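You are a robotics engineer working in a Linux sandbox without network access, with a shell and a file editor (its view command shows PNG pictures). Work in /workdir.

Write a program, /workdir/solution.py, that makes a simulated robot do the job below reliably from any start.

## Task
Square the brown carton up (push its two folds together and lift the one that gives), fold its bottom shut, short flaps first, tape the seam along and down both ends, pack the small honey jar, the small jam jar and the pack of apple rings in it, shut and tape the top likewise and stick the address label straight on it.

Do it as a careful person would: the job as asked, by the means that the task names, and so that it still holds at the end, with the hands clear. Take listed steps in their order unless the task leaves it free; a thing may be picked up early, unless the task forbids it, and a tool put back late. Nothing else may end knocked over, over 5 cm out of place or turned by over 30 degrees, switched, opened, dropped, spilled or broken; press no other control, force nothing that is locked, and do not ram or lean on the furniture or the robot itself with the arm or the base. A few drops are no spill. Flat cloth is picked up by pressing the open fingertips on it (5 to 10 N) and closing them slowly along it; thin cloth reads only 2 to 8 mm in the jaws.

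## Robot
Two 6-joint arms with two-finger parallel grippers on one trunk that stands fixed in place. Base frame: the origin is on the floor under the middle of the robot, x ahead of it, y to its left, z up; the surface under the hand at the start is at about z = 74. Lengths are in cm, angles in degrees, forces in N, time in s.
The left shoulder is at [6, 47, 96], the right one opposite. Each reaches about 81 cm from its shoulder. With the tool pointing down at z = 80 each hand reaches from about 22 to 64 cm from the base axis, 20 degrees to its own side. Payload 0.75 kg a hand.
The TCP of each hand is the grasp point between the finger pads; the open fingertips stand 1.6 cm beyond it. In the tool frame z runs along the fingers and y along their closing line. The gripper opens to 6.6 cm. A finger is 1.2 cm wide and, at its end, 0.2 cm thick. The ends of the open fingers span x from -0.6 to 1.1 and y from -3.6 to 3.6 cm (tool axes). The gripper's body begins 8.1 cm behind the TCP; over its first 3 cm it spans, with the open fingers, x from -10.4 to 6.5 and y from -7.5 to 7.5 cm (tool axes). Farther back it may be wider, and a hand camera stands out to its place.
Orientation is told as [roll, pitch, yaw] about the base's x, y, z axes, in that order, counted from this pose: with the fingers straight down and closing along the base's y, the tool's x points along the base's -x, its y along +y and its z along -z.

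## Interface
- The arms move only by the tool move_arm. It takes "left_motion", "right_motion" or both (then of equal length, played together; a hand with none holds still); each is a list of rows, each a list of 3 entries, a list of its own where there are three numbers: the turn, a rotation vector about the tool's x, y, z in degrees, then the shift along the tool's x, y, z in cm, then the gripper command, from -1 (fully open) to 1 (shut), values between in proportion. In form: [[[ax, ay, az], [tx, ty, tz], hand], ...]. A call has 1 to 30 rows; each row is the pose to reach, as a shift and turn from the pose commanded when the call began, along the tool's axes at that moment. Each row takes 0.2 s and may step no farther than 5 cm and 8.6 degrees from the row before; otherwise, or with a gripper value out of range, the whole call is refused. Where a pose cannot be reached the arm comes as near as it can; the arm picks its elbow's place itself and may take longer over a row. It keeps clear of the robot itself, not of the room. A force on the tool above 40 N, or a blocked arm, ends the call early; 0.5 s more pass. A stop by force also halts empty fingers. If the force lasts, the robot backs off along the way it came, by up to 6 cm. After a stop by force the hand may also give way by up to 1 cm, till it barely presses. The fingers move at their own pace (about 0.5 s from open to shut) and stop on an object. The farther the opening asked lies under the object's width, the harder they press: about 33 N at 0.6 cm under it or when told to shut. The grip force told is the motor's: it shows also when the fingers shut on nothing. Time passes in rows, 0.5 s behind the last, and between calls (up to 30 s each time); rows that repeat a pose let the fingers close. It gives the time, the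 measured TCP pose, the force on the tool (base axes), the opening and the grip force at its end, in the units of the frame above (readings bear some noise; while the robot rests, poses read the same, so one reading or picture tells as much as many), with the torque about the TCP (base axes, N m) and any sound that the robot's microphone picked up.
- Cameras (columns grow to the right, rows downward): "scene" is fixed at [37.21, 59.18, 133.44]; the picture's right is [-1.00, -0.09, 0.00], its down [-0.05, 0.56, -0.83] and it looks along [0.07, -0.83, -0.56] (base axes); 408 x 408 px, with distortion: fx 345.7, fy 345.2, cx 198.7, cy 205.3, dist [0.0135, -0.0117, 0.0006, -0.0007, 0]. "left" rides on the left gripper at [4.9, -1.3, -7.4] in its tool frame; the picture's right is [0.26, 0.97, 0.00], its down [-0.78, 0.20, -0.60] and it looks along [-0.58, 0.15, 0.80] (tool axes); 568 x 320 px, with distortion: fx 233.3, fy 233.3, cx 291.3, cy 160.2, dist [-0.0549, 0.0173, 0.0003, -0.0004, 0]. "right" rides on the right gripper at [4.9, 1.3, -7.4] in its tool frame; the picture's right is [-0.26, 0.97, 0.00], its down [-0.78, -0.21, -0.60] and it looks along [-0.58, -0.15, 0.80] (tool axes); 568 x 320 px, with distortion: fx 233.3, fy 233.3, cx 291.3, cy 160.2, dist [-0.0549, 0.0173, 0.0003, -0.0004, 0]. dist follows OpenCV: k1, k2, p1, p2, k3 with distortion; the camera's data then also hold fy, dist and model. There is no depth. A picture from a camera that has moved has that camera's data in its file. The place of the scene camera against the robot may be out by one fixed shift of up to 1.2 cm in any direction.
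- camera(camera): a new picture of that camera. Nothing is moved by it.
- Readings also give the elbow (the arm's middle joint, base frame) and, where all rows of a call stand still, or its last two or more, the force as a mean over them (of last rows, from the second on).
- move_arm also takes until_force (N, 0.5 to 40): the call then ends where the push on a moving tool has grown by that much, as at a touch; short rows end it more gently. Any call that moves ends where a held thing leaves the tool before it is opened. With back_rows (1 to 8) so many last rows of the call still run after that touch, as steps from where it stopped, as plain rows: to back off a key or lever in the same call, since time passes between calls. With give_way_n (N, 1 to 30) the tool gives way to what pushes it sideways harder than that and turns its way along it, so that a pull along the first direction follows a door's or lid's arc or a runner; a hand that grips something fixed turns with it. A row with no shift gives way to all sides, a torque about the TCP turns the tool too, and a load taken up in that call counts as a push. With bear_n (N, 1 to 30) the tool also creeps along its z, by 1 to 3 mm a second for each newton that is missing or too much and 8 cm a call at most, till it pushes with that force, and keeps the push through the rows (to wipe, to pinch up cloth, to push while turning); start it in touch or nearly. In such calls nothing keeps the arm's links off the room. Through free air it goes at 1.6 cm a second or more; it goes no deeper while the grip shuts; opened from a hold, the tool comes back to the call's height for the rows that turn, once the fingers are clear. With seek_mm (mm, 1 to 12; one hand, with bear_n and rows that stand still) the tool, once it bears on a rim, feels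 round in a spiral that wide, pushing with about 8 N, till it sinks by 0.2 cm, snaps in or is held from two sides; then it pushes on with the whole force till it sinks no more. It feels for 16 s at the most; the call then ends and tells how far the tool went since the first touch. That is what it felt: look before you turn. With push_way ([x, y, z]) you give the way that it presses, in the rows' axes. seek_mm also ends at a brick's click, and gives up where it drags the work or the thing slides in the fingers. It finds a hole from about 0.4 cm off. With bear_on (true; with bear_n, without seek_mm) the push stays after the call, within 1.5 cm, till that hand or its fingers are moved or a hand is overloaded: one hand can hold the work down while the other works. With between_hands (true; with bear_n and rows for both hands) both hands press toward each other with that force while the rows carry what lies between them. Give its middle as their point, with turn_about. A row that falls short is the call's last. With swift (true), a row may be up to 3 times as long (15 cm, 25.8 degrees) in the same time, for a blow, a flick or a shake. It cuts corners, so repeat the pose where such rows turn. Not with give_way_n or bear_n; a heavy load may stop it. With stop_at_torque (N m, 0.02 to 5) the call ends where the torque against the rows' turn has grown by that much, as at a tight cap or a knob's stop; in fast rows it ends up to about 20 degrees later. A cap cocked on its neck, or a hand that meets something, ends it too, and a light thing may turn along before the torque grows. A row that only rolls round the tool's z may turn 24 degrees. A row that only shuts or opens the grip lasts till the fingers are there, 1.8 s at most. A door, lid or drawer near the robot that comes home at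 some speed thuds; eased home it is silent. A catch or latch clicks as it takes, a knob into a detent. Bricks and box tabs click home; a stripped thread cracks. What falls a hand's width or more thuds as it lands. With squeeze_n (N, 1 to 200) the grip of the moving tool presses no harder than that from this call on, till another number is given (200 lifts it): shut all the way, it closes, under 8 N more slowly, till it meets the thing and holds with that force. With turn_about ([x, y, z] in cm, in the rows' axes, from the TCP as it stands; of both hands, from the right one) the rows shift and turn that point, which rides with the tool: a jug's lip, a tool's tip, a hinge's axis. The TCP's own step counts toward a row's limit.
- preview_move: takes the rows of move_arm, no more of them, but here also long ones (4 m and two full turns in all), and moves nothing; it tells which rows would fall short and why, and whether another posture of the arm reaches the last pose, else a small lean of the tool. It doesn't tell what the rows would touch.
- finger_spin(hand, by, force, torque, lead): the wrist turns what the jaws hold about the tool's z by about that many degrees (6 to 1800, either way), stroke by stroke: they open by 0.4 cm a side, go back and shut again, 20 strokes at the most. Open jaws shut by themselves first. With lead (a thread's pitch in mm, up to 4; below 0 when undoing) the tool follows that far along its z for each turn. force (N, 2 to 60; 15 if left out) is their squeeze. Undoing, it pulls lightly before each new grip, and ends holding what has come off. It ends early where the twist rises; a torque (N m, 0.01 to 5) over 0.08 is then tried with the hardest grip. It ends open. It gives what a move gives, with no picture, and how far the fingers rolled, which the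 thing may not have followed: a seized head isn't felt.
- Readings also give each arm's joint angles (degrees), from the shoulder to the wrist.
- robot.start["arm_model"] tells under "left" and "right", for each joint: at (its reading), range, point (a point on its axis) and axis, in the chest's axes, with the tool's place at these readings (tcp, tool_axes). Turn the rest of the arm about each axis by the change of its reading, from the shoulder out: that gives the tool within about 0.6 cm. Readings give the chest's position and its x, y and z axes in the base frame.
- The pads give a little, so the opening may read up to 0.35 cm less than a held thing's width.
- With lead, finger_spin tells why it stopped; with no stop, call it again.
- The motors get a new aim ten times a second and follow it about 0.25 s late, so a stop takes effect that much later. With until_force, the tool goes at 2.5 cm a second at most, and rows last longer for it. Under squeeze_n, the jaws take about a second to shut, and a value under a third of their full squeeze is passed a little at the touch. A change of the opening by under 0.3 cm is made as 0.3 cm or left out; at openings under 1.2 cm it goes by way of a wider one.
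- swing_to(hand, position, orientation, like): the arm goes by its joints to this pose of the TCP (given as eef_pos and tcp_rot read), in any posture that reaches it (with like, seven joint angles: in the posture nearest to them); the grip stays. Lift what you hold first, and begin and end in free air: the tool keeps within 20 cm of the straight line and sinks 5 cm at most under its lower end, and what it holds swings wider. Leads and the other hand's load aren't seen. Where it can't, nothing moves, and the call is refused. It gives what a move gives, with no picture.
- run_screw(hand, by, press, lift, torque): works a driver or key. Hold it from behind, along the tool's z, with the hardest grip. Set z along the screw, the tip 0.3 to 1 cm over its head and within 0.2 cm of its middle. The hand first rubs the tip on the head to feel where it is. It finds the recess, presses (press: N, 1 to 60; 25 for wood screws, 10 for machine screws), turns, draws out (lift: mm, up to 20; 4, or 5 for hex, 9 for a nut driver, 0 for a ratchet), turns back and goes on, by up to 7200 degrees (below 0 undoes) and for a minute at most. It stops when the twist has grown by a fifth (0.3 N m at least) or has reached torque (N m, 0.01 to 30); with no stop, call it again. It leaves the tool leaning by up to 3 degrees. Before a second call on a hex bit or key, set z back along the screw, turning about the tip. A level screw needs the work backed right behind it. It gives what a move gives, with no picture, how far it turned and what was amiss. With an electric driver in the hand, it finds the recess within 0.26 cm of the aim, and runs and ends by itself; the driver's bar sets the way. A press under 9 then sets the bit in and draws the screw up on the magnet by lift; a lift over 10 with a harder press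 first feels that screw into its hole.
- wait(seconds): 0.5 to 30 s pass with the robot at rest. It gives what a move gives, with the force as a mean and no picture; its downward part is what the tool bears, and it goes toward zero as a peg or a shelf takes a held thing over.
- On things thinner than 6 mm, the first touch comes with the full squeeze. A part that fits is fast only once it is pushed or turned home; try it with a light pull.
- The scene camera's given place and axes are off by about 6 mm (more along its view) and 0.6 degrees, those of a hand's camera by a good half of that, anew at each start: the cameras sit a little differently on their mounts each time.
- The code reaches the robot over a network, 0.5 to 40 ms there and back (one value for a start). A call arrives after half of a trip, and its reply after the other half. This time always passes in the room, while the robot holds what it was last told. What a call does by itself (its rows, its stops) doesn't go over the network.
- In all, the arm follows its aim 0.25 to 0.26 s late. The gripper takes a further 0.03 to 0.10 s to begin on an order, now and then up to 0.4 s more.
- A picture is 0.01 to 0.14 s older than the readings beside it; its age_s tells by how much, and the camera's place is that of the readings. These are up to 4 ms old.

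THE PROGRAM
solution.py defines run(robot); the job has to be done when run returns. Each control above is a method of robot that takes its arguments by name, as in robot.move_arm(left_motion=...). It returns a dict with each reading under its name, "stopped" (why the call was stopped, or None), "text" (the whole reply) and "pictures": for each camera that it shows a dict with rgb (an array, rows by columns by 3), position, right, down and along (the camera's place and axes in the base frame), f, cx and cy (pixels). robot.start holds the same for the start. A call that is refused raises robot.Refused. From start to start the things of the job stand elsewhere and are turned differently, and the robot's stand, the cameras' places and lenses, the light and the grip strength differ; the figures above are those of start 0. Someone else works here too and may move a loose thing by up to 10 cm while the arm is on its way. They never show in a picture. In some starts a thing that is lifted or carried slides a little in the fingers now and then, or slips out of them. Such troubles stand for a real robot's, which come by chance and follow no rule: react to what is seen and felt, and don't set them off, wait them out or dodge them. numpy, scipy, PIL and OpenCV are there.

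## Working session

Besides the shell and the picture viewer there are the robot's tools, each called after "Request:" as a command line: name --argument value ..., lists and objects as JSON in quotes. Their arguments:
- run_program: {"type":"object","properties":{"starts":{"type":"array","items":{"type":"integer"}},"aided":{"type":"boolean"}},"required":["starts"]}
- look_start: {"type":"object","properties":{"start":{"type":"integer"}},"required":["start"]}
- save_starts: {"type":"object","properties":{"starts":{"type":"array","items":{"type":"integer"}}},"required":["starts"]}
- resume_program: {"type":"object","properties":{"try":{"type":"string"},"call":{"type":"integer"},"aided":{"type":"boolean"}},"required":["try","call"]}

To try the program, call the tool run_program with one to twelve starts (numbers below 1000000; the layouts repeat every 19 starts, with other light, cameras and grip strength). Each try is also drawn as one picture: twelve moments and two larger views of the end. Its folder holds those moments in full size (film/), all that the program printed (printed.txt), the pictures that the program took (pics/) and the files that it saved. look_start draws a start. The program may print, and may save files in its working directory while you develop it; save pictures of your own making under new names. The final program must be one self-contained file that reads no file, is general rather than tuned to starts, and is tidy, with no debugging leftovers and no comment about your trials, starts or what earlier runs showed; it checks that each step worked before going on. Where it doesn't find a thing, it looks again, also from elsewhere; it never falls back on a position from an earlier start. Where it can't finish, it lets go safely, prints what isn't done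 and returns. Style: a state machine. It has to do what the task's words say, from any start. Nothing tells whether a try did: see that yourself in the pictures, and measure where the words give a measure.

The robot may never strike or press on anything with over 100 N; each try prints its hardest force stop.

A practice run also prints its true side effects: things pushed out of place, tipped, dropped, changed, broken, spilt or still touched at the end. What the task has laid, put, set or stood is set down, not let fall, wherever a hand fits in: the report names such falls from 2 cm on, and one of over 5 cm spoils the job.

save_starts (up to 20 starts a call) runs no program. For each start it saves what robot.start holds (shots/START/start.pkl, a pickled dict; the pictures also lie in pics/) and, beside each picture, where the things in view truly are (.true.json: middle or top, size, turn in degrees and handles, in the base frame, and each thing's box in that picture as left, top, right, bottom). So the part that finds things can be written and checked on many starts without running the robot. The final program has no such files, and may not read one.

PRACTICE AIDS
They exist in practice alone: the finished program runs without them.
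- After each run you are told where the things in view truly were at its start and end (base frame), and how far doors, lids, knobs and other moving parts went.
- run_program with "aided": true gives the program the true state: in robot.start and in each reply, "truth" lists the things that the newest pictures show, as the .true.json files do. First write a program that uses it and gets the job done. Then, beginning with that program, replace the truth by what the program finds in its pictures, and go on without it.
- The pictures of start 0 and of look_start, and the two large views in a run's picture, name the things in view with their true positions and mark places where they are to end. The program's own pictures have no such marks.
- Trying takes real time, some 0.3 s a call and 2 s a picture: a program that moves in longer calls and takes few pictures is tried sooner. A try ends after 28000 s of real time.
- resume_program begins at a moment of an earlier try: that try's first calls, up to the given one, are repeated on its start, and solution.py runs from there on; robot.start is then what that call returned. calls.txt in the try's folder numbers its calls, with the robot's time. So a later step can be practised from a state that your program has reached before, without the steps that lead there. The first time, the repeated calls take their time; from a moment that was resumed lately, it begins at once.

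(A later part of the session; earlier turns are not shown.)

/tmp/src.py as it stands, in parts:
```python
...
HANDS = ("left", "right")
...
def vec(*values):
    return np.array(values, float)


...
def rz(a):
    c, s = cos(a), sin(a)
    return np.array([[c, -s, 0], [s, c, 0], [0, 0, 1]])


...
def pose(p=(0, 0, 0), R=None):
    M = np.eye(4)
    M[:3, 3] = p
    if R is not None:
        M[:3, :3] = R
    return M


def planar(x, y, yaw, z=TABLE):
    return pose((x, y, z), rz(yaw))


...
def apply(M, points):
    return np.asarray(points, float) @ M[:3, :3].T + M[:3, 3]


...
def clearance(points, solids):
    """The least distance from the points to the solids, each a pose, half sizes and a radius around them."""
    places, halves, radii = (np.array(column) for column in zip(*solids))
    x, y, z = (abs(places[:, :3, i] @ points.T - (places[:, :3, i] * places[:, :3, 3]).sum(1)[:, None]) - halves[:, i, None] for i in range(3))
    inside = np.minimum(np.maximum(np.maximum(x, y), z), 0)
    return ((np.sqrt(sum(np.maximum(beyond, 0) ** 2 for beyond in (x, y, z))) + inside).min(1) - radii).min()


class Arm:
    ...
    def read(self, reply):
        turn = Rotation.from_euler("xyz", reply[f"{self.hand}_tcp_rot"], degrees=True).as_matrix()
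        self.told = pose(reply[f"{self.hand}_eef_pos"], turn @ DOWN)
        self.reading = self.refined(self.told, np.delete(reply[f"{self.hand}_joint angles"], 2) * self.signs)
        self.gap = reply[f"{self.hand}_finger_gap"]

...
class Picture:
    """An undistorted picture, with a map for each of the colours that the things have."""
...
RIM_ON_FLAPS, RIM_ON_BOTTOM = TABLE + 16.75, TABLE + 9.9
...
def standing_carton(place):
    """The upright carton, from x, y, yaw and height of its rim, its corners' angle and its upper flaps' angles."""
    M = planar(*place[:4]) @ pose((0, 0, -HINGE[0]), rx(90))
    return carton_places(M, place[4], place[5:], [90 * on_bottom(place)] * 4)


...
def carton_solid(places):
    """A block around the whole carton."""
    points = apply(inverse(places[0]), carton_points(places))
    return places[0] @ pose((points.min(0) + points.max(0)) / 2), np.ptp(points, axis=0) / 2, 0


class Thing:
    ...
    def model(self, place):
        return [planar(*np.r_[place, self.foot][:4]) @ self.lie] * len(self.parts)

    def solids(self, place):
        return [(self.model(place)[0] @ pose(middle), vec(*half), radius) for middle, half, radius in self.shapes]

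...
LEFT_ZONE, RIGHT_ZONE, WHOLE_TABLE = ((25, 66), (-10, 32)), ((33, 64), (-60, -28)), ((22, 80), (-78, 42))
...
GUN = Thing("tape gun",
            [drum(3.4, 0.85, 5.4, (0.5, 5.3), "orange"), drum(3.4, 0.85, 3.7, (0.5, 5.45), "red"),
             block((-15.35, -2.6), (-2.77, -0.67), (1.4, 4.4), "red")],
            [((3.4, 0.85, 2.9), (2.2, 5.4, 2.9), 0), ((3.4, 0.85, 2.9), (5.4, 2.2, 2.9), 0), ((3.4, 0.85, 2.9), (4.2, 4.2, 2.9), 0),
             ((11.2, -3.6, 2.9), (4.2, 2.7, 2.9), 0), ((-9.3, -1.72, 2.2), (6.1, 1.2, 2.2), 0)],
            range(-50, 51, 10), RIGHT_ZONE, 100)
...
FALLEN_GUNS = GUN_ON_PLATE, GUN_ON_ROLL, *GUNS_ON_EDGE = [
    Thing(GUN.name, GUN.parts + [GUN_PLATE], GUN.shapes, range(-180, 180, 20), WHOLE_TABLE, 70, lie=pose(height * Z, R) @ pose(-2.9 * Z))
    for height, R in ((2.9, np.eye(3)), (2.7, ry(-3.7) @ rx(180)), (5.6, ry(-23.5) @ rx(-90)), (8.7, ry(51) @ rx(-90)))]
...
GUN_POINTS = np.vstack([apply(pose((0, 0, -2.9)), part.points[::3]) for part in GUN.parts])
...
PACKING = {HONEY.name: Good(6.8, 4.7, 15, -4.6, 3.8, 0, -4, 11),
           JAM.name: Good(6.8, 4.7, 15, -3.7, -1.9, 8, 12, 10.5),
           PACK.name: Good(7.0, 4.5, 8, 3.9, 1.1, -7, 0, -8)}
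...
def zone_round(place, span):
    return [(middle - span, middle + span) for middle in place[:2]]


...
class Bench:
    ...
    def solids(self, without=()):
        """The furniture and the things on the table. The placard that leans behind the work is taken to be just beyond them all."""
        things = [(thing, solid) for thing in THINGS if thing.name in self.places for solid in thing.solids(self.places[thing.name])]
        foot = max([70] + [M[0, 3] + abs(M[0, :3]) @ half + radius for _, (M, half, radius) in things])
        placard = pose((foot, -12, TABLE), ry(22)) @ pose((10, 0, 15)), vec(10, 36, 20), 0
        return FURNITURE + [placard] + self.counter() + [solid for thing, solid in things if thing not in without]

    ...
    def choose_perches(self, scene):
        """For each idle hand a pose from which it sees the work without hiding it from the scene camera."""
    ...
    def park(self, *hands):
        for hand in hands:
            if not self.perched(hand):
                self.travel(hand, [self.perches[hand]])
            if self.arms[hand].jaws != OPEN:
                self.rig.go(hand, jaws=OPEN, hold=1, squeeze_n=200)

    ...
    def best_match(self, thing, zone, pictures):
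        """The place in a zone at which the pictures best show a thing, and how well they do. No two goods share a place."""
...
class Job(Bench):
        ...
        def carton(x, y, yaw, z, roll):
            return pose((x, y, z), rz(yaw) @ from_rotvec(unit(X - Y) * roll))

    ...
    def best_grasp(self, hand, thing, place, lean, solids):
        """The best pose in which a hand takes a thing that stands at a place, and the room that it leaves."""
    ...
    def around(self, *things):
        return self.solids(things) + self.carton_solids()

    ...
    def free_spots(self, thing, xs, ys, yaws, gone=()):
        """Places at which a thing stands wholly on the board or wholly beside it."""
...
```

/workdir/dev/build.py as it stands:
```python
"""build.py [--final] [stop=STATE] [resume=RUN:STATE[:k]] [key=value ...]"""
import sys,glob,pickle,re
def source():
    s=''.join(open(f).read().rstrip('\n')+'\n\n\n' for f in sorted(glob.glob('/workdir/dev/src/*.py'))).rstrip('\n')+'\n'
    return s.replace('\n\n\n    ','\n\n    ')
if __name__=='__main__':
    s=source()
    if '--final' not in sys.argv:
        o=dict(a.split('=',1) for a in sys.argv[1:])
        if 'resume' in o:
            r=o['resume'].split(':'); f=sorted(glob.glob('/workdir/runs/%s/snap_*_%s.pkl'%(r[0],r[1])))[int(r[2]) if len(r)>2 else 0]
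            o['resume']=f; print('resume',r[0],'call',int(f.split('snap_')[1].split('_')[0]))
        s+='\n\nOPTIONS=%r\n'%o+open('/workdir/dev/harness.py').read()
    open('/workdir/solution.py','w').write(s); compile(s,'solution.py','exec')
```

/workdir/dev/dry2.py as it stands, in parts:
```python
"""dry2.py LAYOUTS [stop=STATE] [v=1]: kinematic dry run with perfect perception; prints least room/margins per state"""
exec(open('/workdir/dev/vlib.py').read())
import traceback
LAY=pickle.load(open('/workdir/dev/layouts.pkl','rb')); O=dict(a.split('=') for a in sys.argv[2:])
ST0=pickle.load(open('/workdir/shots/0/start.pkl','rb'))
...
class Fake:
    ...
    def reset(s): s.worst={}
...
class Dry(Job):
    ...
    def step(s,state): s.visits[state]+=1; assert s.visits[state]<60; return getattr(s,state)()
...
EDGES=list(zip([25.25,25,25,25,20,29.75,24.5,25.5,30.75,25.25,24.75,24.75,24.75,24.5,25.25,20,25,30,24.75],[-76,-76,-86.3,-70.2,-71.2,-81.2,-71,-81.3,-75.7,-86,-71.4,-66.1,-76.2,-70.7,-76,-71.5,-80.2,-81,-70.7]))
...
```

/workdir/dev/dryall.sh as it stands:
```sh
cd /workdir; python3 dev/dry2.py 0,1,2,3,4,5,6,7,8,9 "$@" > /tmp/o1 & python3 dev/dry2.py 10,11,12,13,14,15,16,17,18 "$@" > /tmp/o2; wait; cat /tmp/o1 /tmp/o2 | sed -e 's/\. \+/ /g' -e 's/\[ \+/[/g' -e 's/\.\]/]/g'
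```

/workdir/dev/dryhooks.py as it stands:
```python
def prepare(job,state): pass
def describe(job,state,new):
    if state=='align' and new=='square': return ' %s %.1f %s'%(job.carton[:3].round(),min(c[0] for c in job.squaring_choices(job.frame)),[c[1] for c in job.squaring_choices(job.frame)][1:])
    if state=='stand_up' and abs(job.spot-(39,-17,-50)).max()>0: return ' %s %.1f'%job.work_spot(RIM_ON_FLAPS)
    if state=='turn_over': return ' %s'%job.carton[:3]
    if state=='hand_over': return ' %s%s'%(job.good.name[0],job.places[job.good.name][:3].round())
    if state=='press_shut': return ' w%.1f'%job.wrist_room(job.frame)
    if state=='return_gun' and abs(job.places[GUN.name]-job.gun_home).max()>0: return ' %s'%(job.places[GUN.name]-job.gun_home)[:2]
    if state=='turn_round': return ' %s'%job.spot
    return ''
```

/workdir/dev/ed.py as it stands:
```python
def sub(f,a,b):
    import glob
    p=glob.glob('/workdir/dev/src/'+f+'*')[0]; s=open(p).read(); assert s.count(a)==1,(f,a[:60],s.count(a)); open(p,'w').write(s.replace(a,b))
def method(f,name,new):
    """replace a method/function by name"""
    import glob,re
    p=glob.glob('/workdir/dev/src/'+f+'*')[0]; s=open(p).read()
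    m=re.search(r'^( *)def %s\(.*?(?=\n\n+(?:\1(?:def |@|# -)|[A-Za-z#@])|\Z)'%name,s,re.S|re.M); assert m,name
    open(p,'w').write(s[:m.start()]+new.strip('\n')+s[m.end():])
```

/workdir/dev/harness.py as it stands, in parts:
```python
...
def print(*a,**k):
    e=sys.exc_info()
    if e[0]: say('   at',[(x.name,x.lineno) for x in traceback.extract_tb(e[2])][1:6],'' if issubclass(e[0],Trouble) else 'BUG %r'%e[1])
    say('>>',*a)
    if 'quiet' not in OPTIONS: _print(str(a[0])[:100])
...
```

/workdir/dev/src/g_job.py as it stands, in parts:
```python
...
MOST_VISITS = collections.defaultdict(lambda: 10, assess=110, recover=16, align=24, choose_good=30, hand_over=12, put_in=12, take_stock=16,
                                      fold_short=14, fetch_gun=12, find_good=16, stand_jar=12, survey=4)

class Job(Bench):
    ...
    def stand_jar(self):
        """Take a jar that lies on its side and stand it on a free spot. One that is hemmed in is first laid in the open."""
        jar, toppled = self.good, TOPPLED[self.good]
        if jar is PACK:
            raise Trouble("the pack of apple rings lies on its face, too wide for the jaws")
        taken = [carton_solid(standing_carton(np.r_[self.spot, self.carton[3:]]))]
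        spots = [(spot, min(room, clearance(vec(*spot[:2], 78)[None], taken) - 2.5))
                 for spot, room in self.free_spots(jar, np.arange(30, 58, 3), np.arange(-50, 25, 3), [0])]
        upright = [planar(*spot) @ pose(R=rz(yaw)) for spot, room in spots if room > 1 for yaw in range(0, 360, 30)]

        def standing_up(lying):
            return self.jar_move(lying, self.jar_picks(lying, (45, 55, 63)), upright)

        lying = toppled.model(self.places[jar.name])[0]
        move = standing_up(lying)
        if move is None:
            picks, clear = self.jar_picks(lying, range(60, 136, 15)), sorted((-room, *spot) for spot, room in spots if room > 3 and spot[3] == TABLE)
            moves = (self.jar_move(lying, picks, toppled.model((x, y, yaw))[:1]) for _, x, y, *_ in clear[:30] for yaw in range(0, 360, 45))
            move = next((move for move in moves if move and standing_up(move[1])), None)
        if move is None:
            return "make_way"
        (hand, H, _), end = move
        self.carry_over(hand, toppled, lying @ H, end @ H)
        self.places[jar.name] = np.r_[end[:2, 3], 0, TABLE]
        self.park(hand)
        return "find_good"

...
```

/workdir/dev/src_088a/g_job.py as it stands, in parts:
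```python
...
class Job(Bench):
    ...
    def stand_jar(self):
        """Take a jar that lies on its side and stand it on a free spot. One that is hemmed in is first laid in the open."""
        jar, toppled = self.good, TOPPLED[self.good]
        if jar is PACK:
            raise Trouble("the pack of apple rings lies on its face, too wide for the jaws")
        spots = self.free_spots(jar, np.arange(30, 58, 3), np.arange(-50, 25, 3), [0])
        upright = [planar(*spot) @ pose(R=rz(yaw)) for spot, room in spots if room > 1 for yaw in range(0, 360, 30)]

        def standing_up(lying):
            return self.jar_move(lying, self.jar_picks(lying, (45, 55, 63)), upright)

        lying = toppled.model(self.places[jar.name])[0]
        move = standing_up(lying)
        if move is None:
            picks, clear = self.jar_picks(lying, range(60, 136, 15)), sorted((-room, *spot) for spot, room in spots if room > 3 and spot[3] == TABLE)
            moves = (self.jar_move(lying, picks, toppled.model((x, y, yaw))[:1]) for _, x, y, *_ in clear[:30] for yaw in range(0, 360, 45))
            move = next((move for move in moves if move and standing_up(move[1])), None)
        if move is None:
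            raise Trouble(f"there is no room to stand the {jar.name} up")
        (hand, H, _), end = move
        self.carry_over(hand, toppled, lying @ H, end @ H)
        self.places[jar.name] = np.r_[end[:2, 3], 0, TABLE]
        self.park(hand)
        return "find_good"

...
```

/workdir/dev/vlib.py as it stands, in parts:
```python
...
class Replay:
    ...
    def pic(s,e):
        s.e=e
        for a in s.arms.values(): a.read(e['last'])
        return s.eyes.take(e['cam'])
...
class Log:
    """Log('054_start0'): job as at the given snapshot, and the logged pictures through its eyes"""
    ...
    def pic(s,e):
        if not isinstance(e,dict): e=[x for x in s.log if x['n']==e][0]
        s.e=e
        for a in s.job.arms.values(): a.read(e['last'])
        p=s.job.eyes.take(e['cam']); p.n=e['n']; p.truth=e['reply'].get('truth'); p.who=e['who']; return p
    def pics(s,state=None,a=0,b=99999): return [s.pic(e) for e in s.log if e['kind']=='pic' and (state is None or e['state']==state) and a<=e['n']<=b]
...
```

```bash
cd /workdir && python3 - <<'E'
exec(open('/workdir/dev/ed.py').read())
sub('g','''        taken = [carton_solid(standing_carton(np.r_[self.spot, self.carton[3:]]))]
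        spots = [(spot, min(room, clearance(vec(*spot[:2], 78)[None], taken) - 2.5))
                 for spot, room in self.free_spots(jar, np.arange(30, 58, 3), np.arange(-50, 25, 3), [0])]
        upright = [planar(*spot) @ pose(R=rz(yaw)) for spot, room in spots if room > 1 for yaw in range(0, 360, 30)]
''','''        spots = self.free_spots(jar, np.arange(30, 58, 3), np.arange(-50, 25, 3), [0])
        later = self.solids([jar]) + [carton_solid(standing_carton(np.r_[self.spot, self.carton[3:]]))]

        def handy(spot):
            return any(self.best_grasp(hand, jar, spot, lean, later)[1] > 0.5 for hand, lean in (("right", PACKING[jar.name].lean), ("left", 0), ("left", 24)))

        upright = [planar(*spot) @ pose(R=rz(yaw)) for spot, room in spots if room > 1 and handy(spot) for yaw in range(0, 360, 30)]
''')
sub('g','''stand it on a free spot. One that''','''stand it where it can be taken again. One that''')
E
cat > /tmp/t2.py <<'E'
exec(open('/workdir/dev/vlib.py').read())
for run,true in (('088_start426',(66.5,-46.7,-20)),('088_start401',(55.1,-70.4,43))):
    lg=Log(run); job=lg.job; es=[e for e in lg.log if e['kind']=='pic' and e['state']=='fetch_gun'][-13:]; pics=[lg.pic(e) for e in es]
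    for k in FALLEN_GUNS:
        for ps,span,c in ((pics[:8],32,(60,-42) if '426' in run else (65,-67)),(pics[8:],5,true)):
            zone=[np.clip(e,*l) for e,l in zip(zone_round(c,span),WHOLE_TABLE)]
            p,q=job.best_match(k,zone,ps); print(run,FALLEN_GUNS.index(k),span,p.round(1),round(q),end=' | ')
        print()
E
cat > dev/drytopple.py <<'E'
src=open('/workdir/dev/dry2.py').read().split("for st in (range(19)")[0]; import sys; sys.argv=['x','0']; exec(src)
rng=np.random.default_rng(0); ok=0
for k in range(80):
    st=(2,8)[k] if k<2 else rng.integers(19); f=Fake(); job=f.job=Dry(f); f.state='park'; job.choose_perches(Picture('scene',ST0['pictures']['scene'])); job.park(*HANDS)
    job.near_edge,job.right_edge=EDGES[st]
    job.places={k:np.array(v) for k,v in LAY[st]['places'].items()}; job.gun_home=job.places[GUN.name]
    job.carton=vec(39,-17,-50,RIM_ON_FLAPS,90,46,84,46,84); kind=job.gun_kind=GUNS_ON_EDGE[k%2]
    while 1:
        place=vec(rng.uniform(36,68),rng.uniform(-70,-30),rng.uniform(-180,180),74) if k>1 else vec(*((55.1,-70.4,45),(66.5,-46.7,-20))[k],74)
        job.places[GUN.name]=place
        if clearance(apply(kind.model(place)[0],GUN_POINTS+2.9*Z),job.around(GUN))>-0.2 or k<2: break
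    f.without=lambda:[GUN]; out=[]; f.state='topple_gun'; f.reset()
    try:
        job.step('topple_gun'); ok+=1
        out=['%s %.1f@%s'%(k,*v) for k,v in f.worst.items() if v[0]<{'eas':-6,'lim':-1,'q5':10,'roo':-0.1,'han':.8,'jum':15,'unr':0}[k[:3] if k[:2]!='q5' else 'q5']]
    except Exception as e: out=['FAIL %r'%e]
    if out or k<2: print(k,'L%d'%st,place[:3].round(),*out)
print('ok',ok)
E
(timeout 280 python3 dev/dryjar.py 1 40 > /tmp/o1 & (timeout 200 python3 /tmp/t2.py; timeout 100 python3 dev/drytopple.py) > /tmp/o2 2>&1; wait; grep -E "@|FAIL|LOOP|ok" /tmp/o1; cat /tmp/o2) 2>&1 | sed -e 's/\. \+/ /g' -e 's/\[ \+/[/g' -e 's/\.\]/]/g' | cut -c1-170
```

```text
3 L13 [45 4 41] stand_jar['rooml -1.1@2358'] 2s
14 L16 [52 -3 110] stand_jar['rooml -1.0@2358'] 2s
31 L15 [34 2 -65] stand_jar['rooml -0.5@2358'] 3s
32 L16 [43 9 84] stand_jar['rooml -0.6@2358'] 4s
ok 40 of 40
088_start426 0 32 [69.7 -52 67.2  74.4] 4 | 088_start426 0 5 [69.4 -52 67.5  74.3] 10 | 
088_start426 1 32 [72.7 -52.2 159.6  74.2] 10 | 088_start426 1 5 [69.1 -51.7  89.8  74.3] 10 | 
088_start426 2 32 [71.8 -48.5 161.4  73.3] 35 | 088_start426 2 5 [65.2 -46.2 -19.7  73.3] 26 | 
088_start426 3 32 [67.1 -46.9 -20.6  73.7] 108 | 088_start426 3 5 [66.6 -46.8 -19.3  73.7] 212 | 
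088_start401 0 32 [55 -70.2  28.9  75.3] 45 | 088_start401 0 5 [55.4 -70.1  31.7  74.5] 57 | 
088_start401 1 32 [57 -71.2  47.7  73.9] 40 | 088_start401 1 5 [58.2 -74.3  28.1  73.8] 46 | 
088_start401 2 32 [55.3 -70.1  45 73.5] 337 | 088_start401 2 5 [55.2 -70 44.9  73.4] 290 | 
088_start401 3 32 [56.7 -68.6  43.4  73.9] 102 | 088_start401 3 5 [56.7 -68.5  42.7  73.9] 71 | 
0 L2 [55 -70 45]
1 L8 [66 -47 -20]
2 L16 [45 -68 -174] roomr -0.4@2102
4 L18 [53 -33 114] FAIL Trouble('there is no room to tip the tape gun over')
6 L14 [42 -35 15] FAIL Trouble('there is no room to tip the tape gun over')
10 L13 [40 -41 9] FAIL Trouble('there is no room to tip the tape gun over')
33 L1 [50 -31 22] FAIL Trouble('there is no room to tip the tape gun over')
36 L8 [49 -37 46] FAIL Trouble('there is no room to tip the tape gun over')
38 L4 [49 -37 -176] FAIL Trouble('there is no room to tip the tape gun over')
48 L10 [55 -62 9] FAIL Trouble('there is no room to tip the tape gun over')
49 L10 [53 -66 173] FAIL Trouble('there is no room to tip the tape gun over')
53 L12 [67 -67 -0] FAIL Trouble('there is no room to tip the tape gun over')
55 L14 [59 -66 -38] FAIL Trouble('there is no room to tip the tape gun over')
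56 L18 [51 -33 96] FAIL Trouble('there is no room to tip the tape gun over')
58 L2 [64 -45 -1] easr -6.5@2102
62 L13 [52 -30 -114] FAIL Trouble('there is no room to tip the tape gun over')
67 L6 [50 -35 -149] FAIL Trouble('there is no room to tip the tape gun over')
69 L13 [61 -61 -50] FAIL Trouble('there is no room to tip the tape gun over')
74 L9 [51 -35 73] FAIL Trouble('there is no room to tip the tape gun over')
75 L17 [45 -39 25] FAIL Trouble('there is no room to tip the tape gun over')
ok 64
```

```bash
cd /workdir && bash dev/dryall.sh > /tmp/all.txt; grep -c "n=" /tmp/all.txt; grep -E "FAIL" /tmp/all.txt | cut -c1-200; python3 dev/build.py --final && cp solution.py dev/final_089.py && rm -rf dev/src_089 && cp -r dev/src dev/src_089 && grep -nE "GUN_ON_EDGE|OPTIONS|open\(" solution.py; python3 - <<'E'
import ast,builtins
s=open('/workdir/solution.py').read(); t=ast.parse(s)
defined=set(dir(builtins))
for n in ast.walk(t):
    if isinstance(n,(ast.FunctionDef,ast.ClassDef)): defined.add(n.name)
    if isinstance(n,ast.Name) and isinstance(n.ctx,ast.Store): defined.add(n.id)
    if isinstance(n,ast.arg): defined.add(n.arg)
    if isinstance(n,ast.alias): defined.add((n.asname or n.name).split('.')[0])
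    if isinstance(n,ast.ExceptHandler) and n.name: defined.add(n.name)
print('undefined',{n.id for n in ast.walk(t) if isinstance(n,ast.Name) and n.id not in defined}, len(s.splitlines()))
E
```

```text
19
undefined set() 2492
```

Request:
run_program --starts '[430,431,432,433,434,435,436,437,438,439,440,441]'

```text
start 430: the program ran to its end; ended at 1287 s after 831 calls; force stops 1, the hardest at 44 N; side effects: none; picture: runs/089_start430/film.png
truly, at the start (base frame, cm): brown carton middle [44.7, -15.8, 74.2], turned -116.0 degrees; small honey jar middle [31.9, 17.5, 78.2], turned 61.0 degrees; brown carton inside top [40.9, -13.9, 81.3], turned -116.0 degrees; small jam jar middle [38.3, 14.0, 78.2], turned 61.0 degrees; pack of apple rings middle [44.8, 10.4, 78.3], turned 61.0 degrees; address label middle [56.6, 9.3, 81.5], turned -87.0 degrees; farm goods board middle [38.3, 14.0, 74.4], turned 61.0 degrees; brown carton back bottom flap middle [31.1, -24.7, 75.1], turned to 0.0 degrees (shut 90.0, open 0.0); brown carton front bottom flap middle [37.2, -12.1, 74.2], turned to 0.0 degrees (shut 90.0, open 0.0); brown carton left bottom flap middle [38.8, -9.6, 74.8], turned to 0.0 degrees (shut 90.0, open 0.0); brown carton back wall middle [38.6, -28.4, 75.1], turned to 178.0 degrees (shut 90.0, open 0.0); brown carton left wall middle [46.0, -13.0, 74.8], turned to 2.0 degrees (shut 90.0, open 0.0); label feeder middle [60.1, 9.5, 77.7], turned -87.0 degrees; brown carton back top flap middle [46.2, -32.0, 75.1], turned to 0.0 degrees (shut 90.0, open 0.0); brown carton left top flap middle [53.2, -16.5, 74.8], turned to 0.0 degrees (shut 90.0, open 0.0); brown carton front top flap middle [52.3, -19.4, 74.2], turned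 to 0.0 degrees (shut 90.0, open 0.0)
truly, at the end (base frame, cm): brown carton middle [45.7, -13.0, 79.0], turned -49.0 degrees; address label middle [42.8, -15.5, 84.0], turned -138.0 degrees; brown carton right top flap middle [44.6, -22.7, 83.4], turned to 90.0 degrees (shut 90.0, open 0.0); brown carton back top flap middle [37.6, -20.0, 83.8], turned to 90.2 degrees (shut 90.0, open 0.0); brown carton right wall middle [47.0, -25.4, 79.0], turned to 89.7 degrees (shut 90.0, open 0.0); red tape gun middle [45.3, -49.0, 76.9], turned 1.0 degrees; brown carton back wall middle [34.9, -22.4, 79.0], turned to 90.3 degrees (shut 90.0, open 0.0); brown carton front top flap middle [43.0, -15.3, 83.8], turned to 90.3 degrees (shut 90.0, open 0.0); brown carton left top flap middle [36.0, -12.6, 83.4], turned to 90.0 degrees (shut 90.0, open 0.0); brown carton left wall middle [33.7, -10.0, 79.0], turned to 89.7 degrees (shut 90.0, open 0.0); label feeder middle [60.1, 9.5, 77.7], turned -87.0 degrees; farm goods board middle [38.4, 14.0, 74.4], turned 61.0 degrees
truly, parts that move: brown carton back bottom flap turns from 90 (shut) to 0 (open) degrees: 0 at the start, -1.5 to 90.4 on the way, 90.2 at the end; brown carton front bottom flap turns from 90 (shut) to 0 (open) degrees: 0 at the start, 0 to 90.4 on the way, 90.1 at the end; brown carton left bottom flap turns from 90 (shut) to 0 (open) degrees: 0 at the start, -0.1 to 103.9 on the way, 89.8 at the end; brown carton back wall turns from 90 (shut) to 0 (open) degrees: 178 at the start, 45 to 178 on the way, 90.3 at the end; brown carton left wall turns from 90 (shut) to 0 (open) degrees: 2 at the start, 2 to 135 on the way, 89.7 at the end; brown carton back top flap turns from 90 (shut) to 0 (open) degrees: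 0 at the start, 0 to 90.4 on the way, 90.2 at the end; brown carton left top flap turns from 90 (shut) to 0 (open) degrees: 0 at the start, -2.1 to 103.9 on the way, 90 at the end; brown carton front top flap turns from 90 (shut) to 0 (open) degrees: 0 at the start, -0.8 to 90.4 on the way, 90.3 at the end
align: stopped in row 7 (right hand): the force on the tool passed its limit at 44 N (the readings are from after the stop); the commanded pose is now the measured one
The label lies 0 degrees off the seam's direction.

start 431: the program ran to its end; ended at 1250 s after 785 calls; force stops 0; side effects: none; picture: runs/089_start431/film.png
truly, at the start (base frame, cm): brown carton middle [44.7, -8.0, 74.2], turned -107.0 degrees; small honey jar middle [31.6, 25.7, 78.2], turned 45.0 degrees; brown carton inside top [40.7, -6.8, 81.3], turned -107.0 degrees; small jam jar middle [36.8, 20.5, 78.2], turned 45.0 degrees; pack of apple rings middle [42.0, 15.3, 78.3], turned 45.0 degrees; address label middle [57.9, 17.6, 81.5], turned -91.0 degrees; brown carton back bottom flap middle [32.6, -18.9, 75.1], turned to 0.0 degrees (shut 90.0, open 0.0); brown carton front bottom flap middle [36.7, -5.5, 74.2], turned to 0.0 degrees (shut 90.0, open 0.0); brown carton left bottom flap middle [37.9, -2.8, 74.8], turned to 0.0 degrees (shut 90.0, open 0.0); brown carton back wall middle [40.6, -21.4, 75.1], turned to 178.0 degrees (shut 90.0, open 0.0); brown carton right bottom flap middle [32.1, -21.9, 74.4], turned to -0.0 degrees (shut 90.0, open 0.0); brown carton left wall middle [45.6, -5.1, 74.8], turned to 2.0 degrees (shut 90.0, open 0.0); brown carton right wall middle [39.7, -24.3, 74.4], turned to 2.0 degrees (shut 90.0, open 0.0); brown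 carton back top flap middle [48.6, -23.8, 75.1], turned to 0.0 degrees (shut 90.0, open 0.0); brown carton left top flap middle [53.2, -7.4, 74.8], turned to 0.0 degrees (shut 90.0, open 0.0); brown carton front top flap middle [52.7, -10.4, 74.2], turned to 0.0 degrees (shut 90.0, open 0.0)
truly, at the end (base frame, cm): brown carton middle [45.5, -13.1, 79.0], turned -50.0 degrees; address label middle [42.5, -15.6, 84.0], turned -138.0 degrees; farm goods board middle [36.8, 20.5, 74.4], turned 45.0 degrees; label feeder middle [61.4, 17.5, 77.7], turned -91.0 degrees; brown carton left top flap middle [35.7, -12.7, 83.4], turned to 89.9 degrees (shut 90.0, open 0.0); brown carton front top flap middle [42.7, -15.4, 83.8], turned to 90.3 degrees (shut 90.0, open 0.0); brown carton left wall middle [33.4, -10.0, 79.0], turned to 89.5 degrees (shut 90.0, open 0.0); brown carton right top flap middle [44.3, -22.9, 83.4], turned to 89.9 degrees (shut 90.0, open 0.0); brown carton back top flap middle [37.3, -20.2, 83.8], turned to 90.2 degrees (shut 90.0, open 0.0); red tape gun middle [45.9, -41.6, 76.9], turned 18.0 degrees; brown carton right wall middle [46.6, -25.6, 79.0], turned to 89.5 degrees (shut 90.0, open 0.0)
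truly, parts that move: brown carton back bottom flap turns from 90 (shut) to 0 (open) degrees: 0 at the start, -1.5 to 90.4 on the way, 90 at the end; brown carton front bottom flap turns from 90 (shut) to 0 (open) degrees: 0 at the start, 0 to 90.4 on the way, 90.1 at the end; brown carton left bottom flap turns from 90 (shut) to 0 (open) degrees: 0 at the start, -0.1 to 102 on the way, 89.7 at the end; brown carton back wall turns from 90 (shut) to 0 (open) degrees: 178 at the start, 45 to 178 on the way, 90.5 at the end; brown carton right bottom flap turns from 90 (shut) to 0 (open) degrees: -0 at the start, -0.2 to 102.7 on the way, 89.8 at the end; brown carton left wall turns from 90 (shut) to 0 (open) degrees: 2 at the start, 2 to 135 on the way, 89.5 at the end; brown carton right wall turns from 90 (shut) to 0 (open) degrees: 2 at the start, 2 to 135 on the way, 89.5 at the end; brown carton back top flap turns from 90 (shut) to 0 (open) degrees: 0 at the start, -0.1 to 90.4 on the way, 90.2 at the end
The label lies 2 degrees off the seam's direction.

start 432: the program ran to its end; ended at 1185 s after 749 calls; force stops 0; side effects: none; picture: runs/089_start432/film.png
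truly, at the start (base frame, cm): small honey jar middle [43.7, 7.9, 78.2], turned -118.0 degrees; brown carton inside top [47.7, -9.1, 81.3], turned -116.0 degrees; small jam jar middle [37.3, 11.4, 78.2], turned -118.0 degrees; pack of apple rings middle [30.8, 14.9, 78.3], turned -118.0 degrees; address label middle [54.2, 8.3, 81.5], turned -81.0 degrees; farm goods board middle [37.3, 11.4, 74.4], turned -118.0 degrees; brown carton back bottom flap middle [37.8, -19.8, 75.1], turned to 0.0 degrees (shut 90.0, open 0.0); brown carton right bottom flap middle [36.9, -22.7, 74.4], turned to -0.0 degrees (shut 90.0, open 0.0); brown carton front bottom flap middle [44.0, -7.3, 74.2], turned to 0.0 degrees (shut 90.0, open 0.0); label feeder middle [57.7, 8.9, 77.7], turned -81.0 degrees; brown carton left bottom flap middle [45.7, -4.7, 74.8], turned to 0.0 degrees (shut 90.0, open 0.0); brown carton back wall middle [45.4, -23.5, 75.1], turned to 178.0 degrees (shut 90.0, open 0.0); brown carton right wall middle [44.0, -26.2, 74.4], turned to 2.0 degrees (shut 90.0, open 0.0); brown carton left wall middle [52.8, -8.2, 74.8], turned to 2.0 degrees (shut 90.0, open 0.0); brown carton back top flap middle [52.9, -27.2, 75.1], turned to 0.0 degrees (shut 90.0, open 0.0)
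truly, at the end (base frame, cm): brown carton middle [45.1, -13.1, 79.0], turned -49.0 degrees; address label middle [42.1, -15.7, 84.0], turned -138.0 degrees; farm goods board middle [36.6, 11.6, 74.4], turned -122.0 degrees; label feeder middle [57.6, 8.9, 77.7], turned -81.0 degrees; brown carton left top flap middle [35.3, -12.8, 83.4], turned to 90.0 degrees (shut 90.0, open 0.0); brown carton front top flap middle [42.4, -15.4, 83.8], turned to 90.3 degrees (shut 90.0, open 0.0); brown carton left wall middle [33.0, -10.1, 79.0], turned to 89.7 degrees (shut 90.0, open 0.0); brown carton back top flap middle [36.9, -20.2, 83.8], turned to 90.2 degrees (shut 90.0, open 0.0); brown carton right top flap middle [44.0, -22.8, 83.4], turned to 90.0 degrees (shut 90.0, open 0.0); red tape gun middle [44.9, -46.2, 76.9], turned 18.0 degrees; brown carton right wall middle [46.3, -25.5, 79.0], turned to 89.7 degrees (shut 90.0, open 0.0)
truly, parts that move: brown carton back bottom flap turns from 90 (shut) to 0 (open) degrees: 0 at the start, -1.6 to 90.3 on the way, 90 at the end; brown carton right bottom flap turns from 90 (shut) to 0 (open) degrees: -0 at the start, -0.2 to 103.7 on the way, 89.8 at the end; brown carton front bottom flap turns from 90 (shut) to 0 (open) degrees: 0 at the start, 0 to 90.4 on the way, 90 at the end; brown carton left bottom flap turns from 90 (shut) to 0 (open) degrees: 0 at the start, 0 to 101.4 on the way, 89.7 at the end; brown carton back wall turns from 90 (shut) to 0 (open) degrees: 178 at the start, 45 to 178 on the way, 90.3 at the end; brown carton right wall turns from 90 (shut) to 0 (open) degrees: 2 at the start, 2 to 135 on the way, 89.7 at the end; brown carton left wall turns from 90 (shut) to 0 (open) degrees: 2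 at the start, 2 to 135 on the way, 89.7 at the end; brown carton back top flap turns from 90 (shut) to 0 (open) degrees: 0 at the start, -0.3 to 90.4 on the way, 90.2 at the end
The label lies 1 degrees off the seam's direction.

start 433: the program ran to its end; ended at 1202 s after 764 calls; force stops 0; side effects: none; picture: runs/089_start433/film.png
truly, at the start (base frame, cm): brown carton middle [40.4, -7.7, 74.2], turned -78.0 degrees; small honey jar middle [31.3, 22.5, 78.2], turned 41.0 degrees; brown carton inside top [36.3, -8.6, 81.3], turned -78.0 degrees; small jam jar middle [36.1, 17.0, 78.2], turned 41.0 degrees; pack of apple rings middle [41.0, 11.4, 78.3], turned 41.0 degrees; address label middle [52.4, 13.3, 81.5], turned -80.0 degrees; brown carton left bottom flap middle [31.9, -6.4, 74.8], turned to 0.0 degrees (shut 90.0, open 0.0); brown carton left wall middle [39.8, -4.8, 74.8], turned to 2.0 degrees (shut 90.0, open 0.0); brown carton front bottom flap middle [32.2, -9.5, 74.2], turned to 0.0 degrees (shut 90.0, open 0.0); brown carton left top flap middle [47.6, -3.1, 74.8], turned to 0.0 degrees (shut 90.0, open 0.0); brown carton front top flap middle [48.6, -6.0, 74.2], turned to 0.0 degrees (shut 90.0, open 0.0); brown carton back bottom flap middle [35.1, -23.2, 75.1], turned to 0.0 degrees (shut 90.0, open 0.0); brown carton back wall middle [43.3, -21.4, 75.1], turned to 178.0 degrees (shut 90.0, open 0.0); brown carton right bottom flap middle [36.2, -26.0, 74.4], turned to -0.0 degrees (shut 90.0, open 0.0); brown carton right wall middle [44.0, -24.4, 74.4], turned to 2.0 degrees (shut 90.0, open 0.0); brown carton back top flap middle [51.5, -19.6, 75.1], turned to 0.0 degrees (shut 90.0, open 0.0)
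truly, at the end (base frame, cm): brown carton middle [43.5, -12.9, 79.0], turned -50.0 degrees; address label middle [40.5, -15.5, 84.0], turned -140.0 degrees; red tape gun middle [41.0, -46.3, 76.9], turned 17.0 degrees; label feeder middle [55.9, 13.9, 77.7], turned -80.0 degrees; farm goods board middle [36.1, 17.0, 74.4], turned 41.0 degrees; brown carton right top flap middle [42.3, -22.7, 83.4], turned to 90.0 degrees (shut 90.0, open 0.0); brown carton back top flap middle [35.3, -19.9, 83.8], turned to 90.2 degrees (shut 90.0, open 0.0); brown carton back wall middle [32.6, -22.2, 79.0], turned to 90.5 degrees (shut 90.0, open 0.0); brown carton right wall middle [44.6, -25.4, 79.0], turned to 89.5 degrees (shut 90.0, open 0.0); brown carton left top flap middle [33.8, -12.5, 83.4], turned to 90.0 degrees (shut 90.0, open 0.0); brown carton front top flap middle [40.8, -15.2, 83.8], turned to 90.3 degrees (shut 90.0, open 0.0); brown carton left wall middle [31.5, -9.8, 79.0], turned to 89.5 degrees (shut 90.0, open 0.0)
truly, parts that move: brown carton left bottom flap turns from 90 (shut) to 0 (open) degrees: 0 at the start, -0.1 to 99.6 on the way, 89.7 at the end; brown carton left wall turns from 90 (shut) to 0 (open) degrees: 2 at the start, 2 to 135 on the way, 89.5 at the end; brown carton front bottom flap turns from 90 (shut) to 0 (open) degrees: 0 at the start, 0 to 90.4 on the way, 90 at the end; brown carton left top flap turns from 90 (shut) to 0 (open) degrees: 0 at the start, -2.4 to 100.6 on the way, 90 at the end; brown carton front top flap turns from 90 (shut) to 0 (open) degrees: 0 at the start, -1 to 90.4 on the way, 90.3 at the end; brown carton back bottom flap turns from 90 (shut) to 0 (open) degrees: 0 at the start, -1.6 to 90.4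 on the way, 90.2 at the end; brown carton back wall turns from 90 (shut) to 0 (open) degrees: 178 at the start, 45 to 178 on the way, 90.5 at the end; brown carton right bottom flap turns from 90 (shut) to 0 (open) degrees: -0 at the start, -0.1 to 104.2 on the way, 89.8 at the end
The label lies 0 degrees off the seam's direction.

start 434: the program ran to its end; ended at 1389 s after 892 calls; force stops 2, the hardest at 44 N; side effects: none; picture: runs/089_start434/film.png
truly, at the start (base frame, cm): brown carton middle [45.5, -17.1, 74.2], turned -91.0 degrees; small honey jar middle [36.3, 13.1, 78.2], turned -11.0 degrees; brown carton inside top [41.3, -17.1, 81.3], turned -91.0 degrees; small jam jar middle [34.9, 5.9, 78.2], turned -11.0 degrees; pack of apple rings middle [33.4, -1.3, 78.3], turned -11.0 degrees; address label middle [49.5, 7.3, 81.5], turned -78.0 degrees; farm goods board middle [34.9, 5.9, 74.4], turned -11.0 degrees; brown carton left bottom flap middle [37.6, -14.0, 74.8], turned to 0.0 degrees (shut 90.0, open 0.0); brown carton front bottom flap middle [37.2, -17.0, 74.2], turned to 0.0 degrees (shut 90.0, open 0.0); label feeder middle [52.9, 8.0, 77.7], turned -78.0 degrees; brown carton back bottom flap middle [37.0, -31.0, 75.1], turned to 0.0 degrees (shut 90.0, open 0.0); brown carton left wall middle [45.6, -14.1, 74.8], turned to 2.0 degrees (shut 90.0, open 0.0); brown carton right bottom flap middle [37.3, -34.0, 74.4], turned to -0.0 degrees (shut 90.0, open 0.0); brown carton back wall middle [45.3, -31.1, 75.1], turned to 178.0 degrees (shut 90.0, open 0.0); brown carton left top flap middle [53.6, -14.2, 74.8], turned to 0.0 degrees (shut 90.0, open 0.0); brown carton right wall middle [45.3, -34.2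, 74.4], turned to 2.0 degrees (shut 90.0, open 0.0)
truly, at the end (base frame, cm): brown carton middle [42.4, -14.9, 79.0], turned -46.0 degrees; address label middle [39.5, -17.6, 84.0], turned -136.0 degrees; label feeder middle [52.9, 8.0, 77.7], turned -78.0 degrees; farm goods board middle [34.9, 6.0, 74.4], turned -12.0 degrees; brown carton left top flap middle [32.6, -15.0, 83.4], turned to 90.0 degrees (shut 90.0, open 0.0); brown carton front top flap middle [39.8, -17.3, 83.8], turned to 90.3 degrees (shut 90.0, open 0.0); brown carton left wall middle [30.2, -12.5, 79.0], turned to 89.6 degrees (shut 90.0, open 0.0); brown carton right top flap middle [41.7, -24.7, 83.4], turned to 90.0 degrees (shut 90.0, open 0.0); brown carton back top flap middle [34.6, -22.4, 83.8], turned to 90.2 degrees (shut 90.0, open 0.0); brown carton right wall middle [44.2, -27.2, 79.0], turned to 89.6 degrees (shut 90.0, open 0.0); brown carton back wall middle [32.0, -24.8, 79.0], turned to 90.4 degrees (shut 90.0, open 0.0); red tape gun middle [44.5, -53.5, 76.9], turned 16.0 degrees
truly, parts that move: brown carton left bottom flap turns from 90 (shut) to 0 (open) degrees: 0 at the start, 0 to 101.8 on the way, 89.7 at the end; brown carton front bottom flap turns from 90 (shut) to 0 (open) degrees: 0 at the start, 0 to 90.4 on the way, 90 at the end; brown carton back bottom flap turns from 90 (shut) to 0 (open) degrees: 0 at the start, -1.5 to 90.3 on the way, 90 at the end; brown carton left wall turns from 90 (shut) to 0 (open) degrees: 2 at the start, 2 to 135 on the way, 89.6 at the end; brown carton right bottom flap turns from 90 (shut) to 0 (open) degrees: -0 at the start, -0.1 to 102.1 on the way, 89.7 at the end; brown carton back wall turns from 90 (shut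) to 0 (open) degrees: 178 at the start, 45 to 178 on the way, 90.4 at the end; brown carton left top flap turns from 90 (shut) to 0 (open) degrees: 0 at the start, -1.6 to 103.4 on the way, 90 at the end; brown carton right wall turns from 90 (shut) to 0 (open) degrees: 2 at the start, 2 to 135 on the way, 89.6 at the end
The label lies 0 degrees off the seam's direction.

start 435: the program ran to its end; ended at 1181 s after 750 calls; force stops 2, the hardest at 40 N; side effects: none; picture: runs/089_start435/film.png
truly, at the start (base frame, cm): brown carton middle [49.9, -20.9, 74.2], turned -85.0 degrees; small honey jar middle [44.7, 1.9, 78.2], turned -175.0 degrees; brown carton inside top [45.7, -21.2, 81.3], turned -85.0 degrees; small jam jar middle [44.0, 9.2, 78.2], turned -175.0 degrees; pack of apple rings middle [43.3, 16.6, 78.3], turned -175.0 degrees; address label middle [60.8, 9.0, 81.5], turned -95.0 degrees; farm goods board middle [44.0, 9.2, 74.4], turned -175.0 degrees; brown carton left bottom flap middle [41.7, -18.6, 74.8], turned to 0.0 degrees (shut 90.0, open 0.0); brown carton front bottom flap middle [41.5, -21.6, 74.2], turned to 0.0 degrees (shut 90.0, open 0.0); brown carton left wall middle [49.6, -17.9, 74.8], turned to 2.0 degrees (shut 90.0, open 0.0); brown carton back bottom flap middle [42.8, -35.6, 75.1], turned to 0.0 degrees (shut 90.0, open 0.0); brown carton left top flap middle [57.6, -17.1, 74.8], turned to 0.0 degrees (shut 90.0, open 0.0); label feeder middle [64.3, 8.7, 77.7], turned -95.0 degrees; brown carton right bottom flap middle [43.5, -38.5, 74.4], turned to -0.0 degrees (shut 90.0, open 0.0); brown carton back wall middle [51.2, -34.8, 75.1], turned to 178.0 degrees (shut 90.0, open 0.0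); brown carton front top flap middle [58.2, -20.1, 74.2], turned to 0.0 degrees (shut 90.0, open 0.0)
truly, at the end (base frame, cm): brown carton middle [46.0, -13.3, 79.0], turned -50.0 degrees; address label middle [43.0, -15.8, 84.0], turned -139.0 degrees; farm goods board middle [44.0, 9.2, 74.4], turned -175.0 degrees; brown carton left top flap middle [36.2, -12.9, 83.4], turned to 90.0 degrees (shut 90.0, open 0.0); label feeder middle [64.2, 8.7, 77.7], turned -96.0 degrees; brown carton left wall middle [33.9, -10.1, 79.0], turned to 89.7 degrees (shut 90.0, open 0.0); brown carton front top flap middle [43.2, -15.6, 83.8], turned to 90.3 degrees (shut 90.0, open 0.0); brown carton back top flap middle [37.7, -20.3, 83.8], turned to 90.2 degrees (shut 90.0, open 0.0); brown carton right top flap middle [44.7, -23.0, 83.4], turned to 90.0 degrees (shut 90.0, open 0.0); brown carton back wall middle [35.0, -22.6, 79.0], turned to 90.3 degrees (shut 90.0, open 0.0)
truly, parts that move: brown carton left bottom flap turns from 90 (shut) to 0 (open) degrees: 0 at the start, 0 to 102.4 on the way, 89.7 at the end; brown carton front bottom flap turns from 90 (shut) to 0 (open) degrees: 0 at the start, -0.8 to 90.4 on the way, 90 at the end; brown carton left wall turns from 90 (shut) to 0 (open) degrees: 2 at the start, 2 to 135 on the way, 89.7 at the end; brown carton back bottom flap turns from 90 (shut) to 0 (open) degrees: 0 at the start, -1.6 to 90.4 on the way, 90.2 at the end; brown carton left top flap turns from 90 (shut) to 0 (open) degrees: 0 at the start, -0.7 to 102 on the way, 90 at the end; brown carton right bottom flap turns from 90 (shut) to 0 (open) degrees: -0 at the start, -0.2 to 103.2 on the way, 89.7 at the end; brown carton back wall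 turns from 90 (shut) to 0 (open) degrees: 178 at the start, 45 to 178 on the way, 90.3 at the end; brown carton front top flap turns from 90 (shut) to 0 (open) degrees: 0 at the start, -0.7 to 90.4 on the way, 90.3 at the end
turn_over: stopped in row 3 (right hand): the force on the tool passed its limit at 40 N (the readings are from after the stop); the commanded pose is now the measured one
The label lies 1 degrees off the seam's direction.

start 436: the program ran to its end; ended at 1168 s after 750 calls; force stops 0; side effects: none; picture: runs/089_start436/film.png
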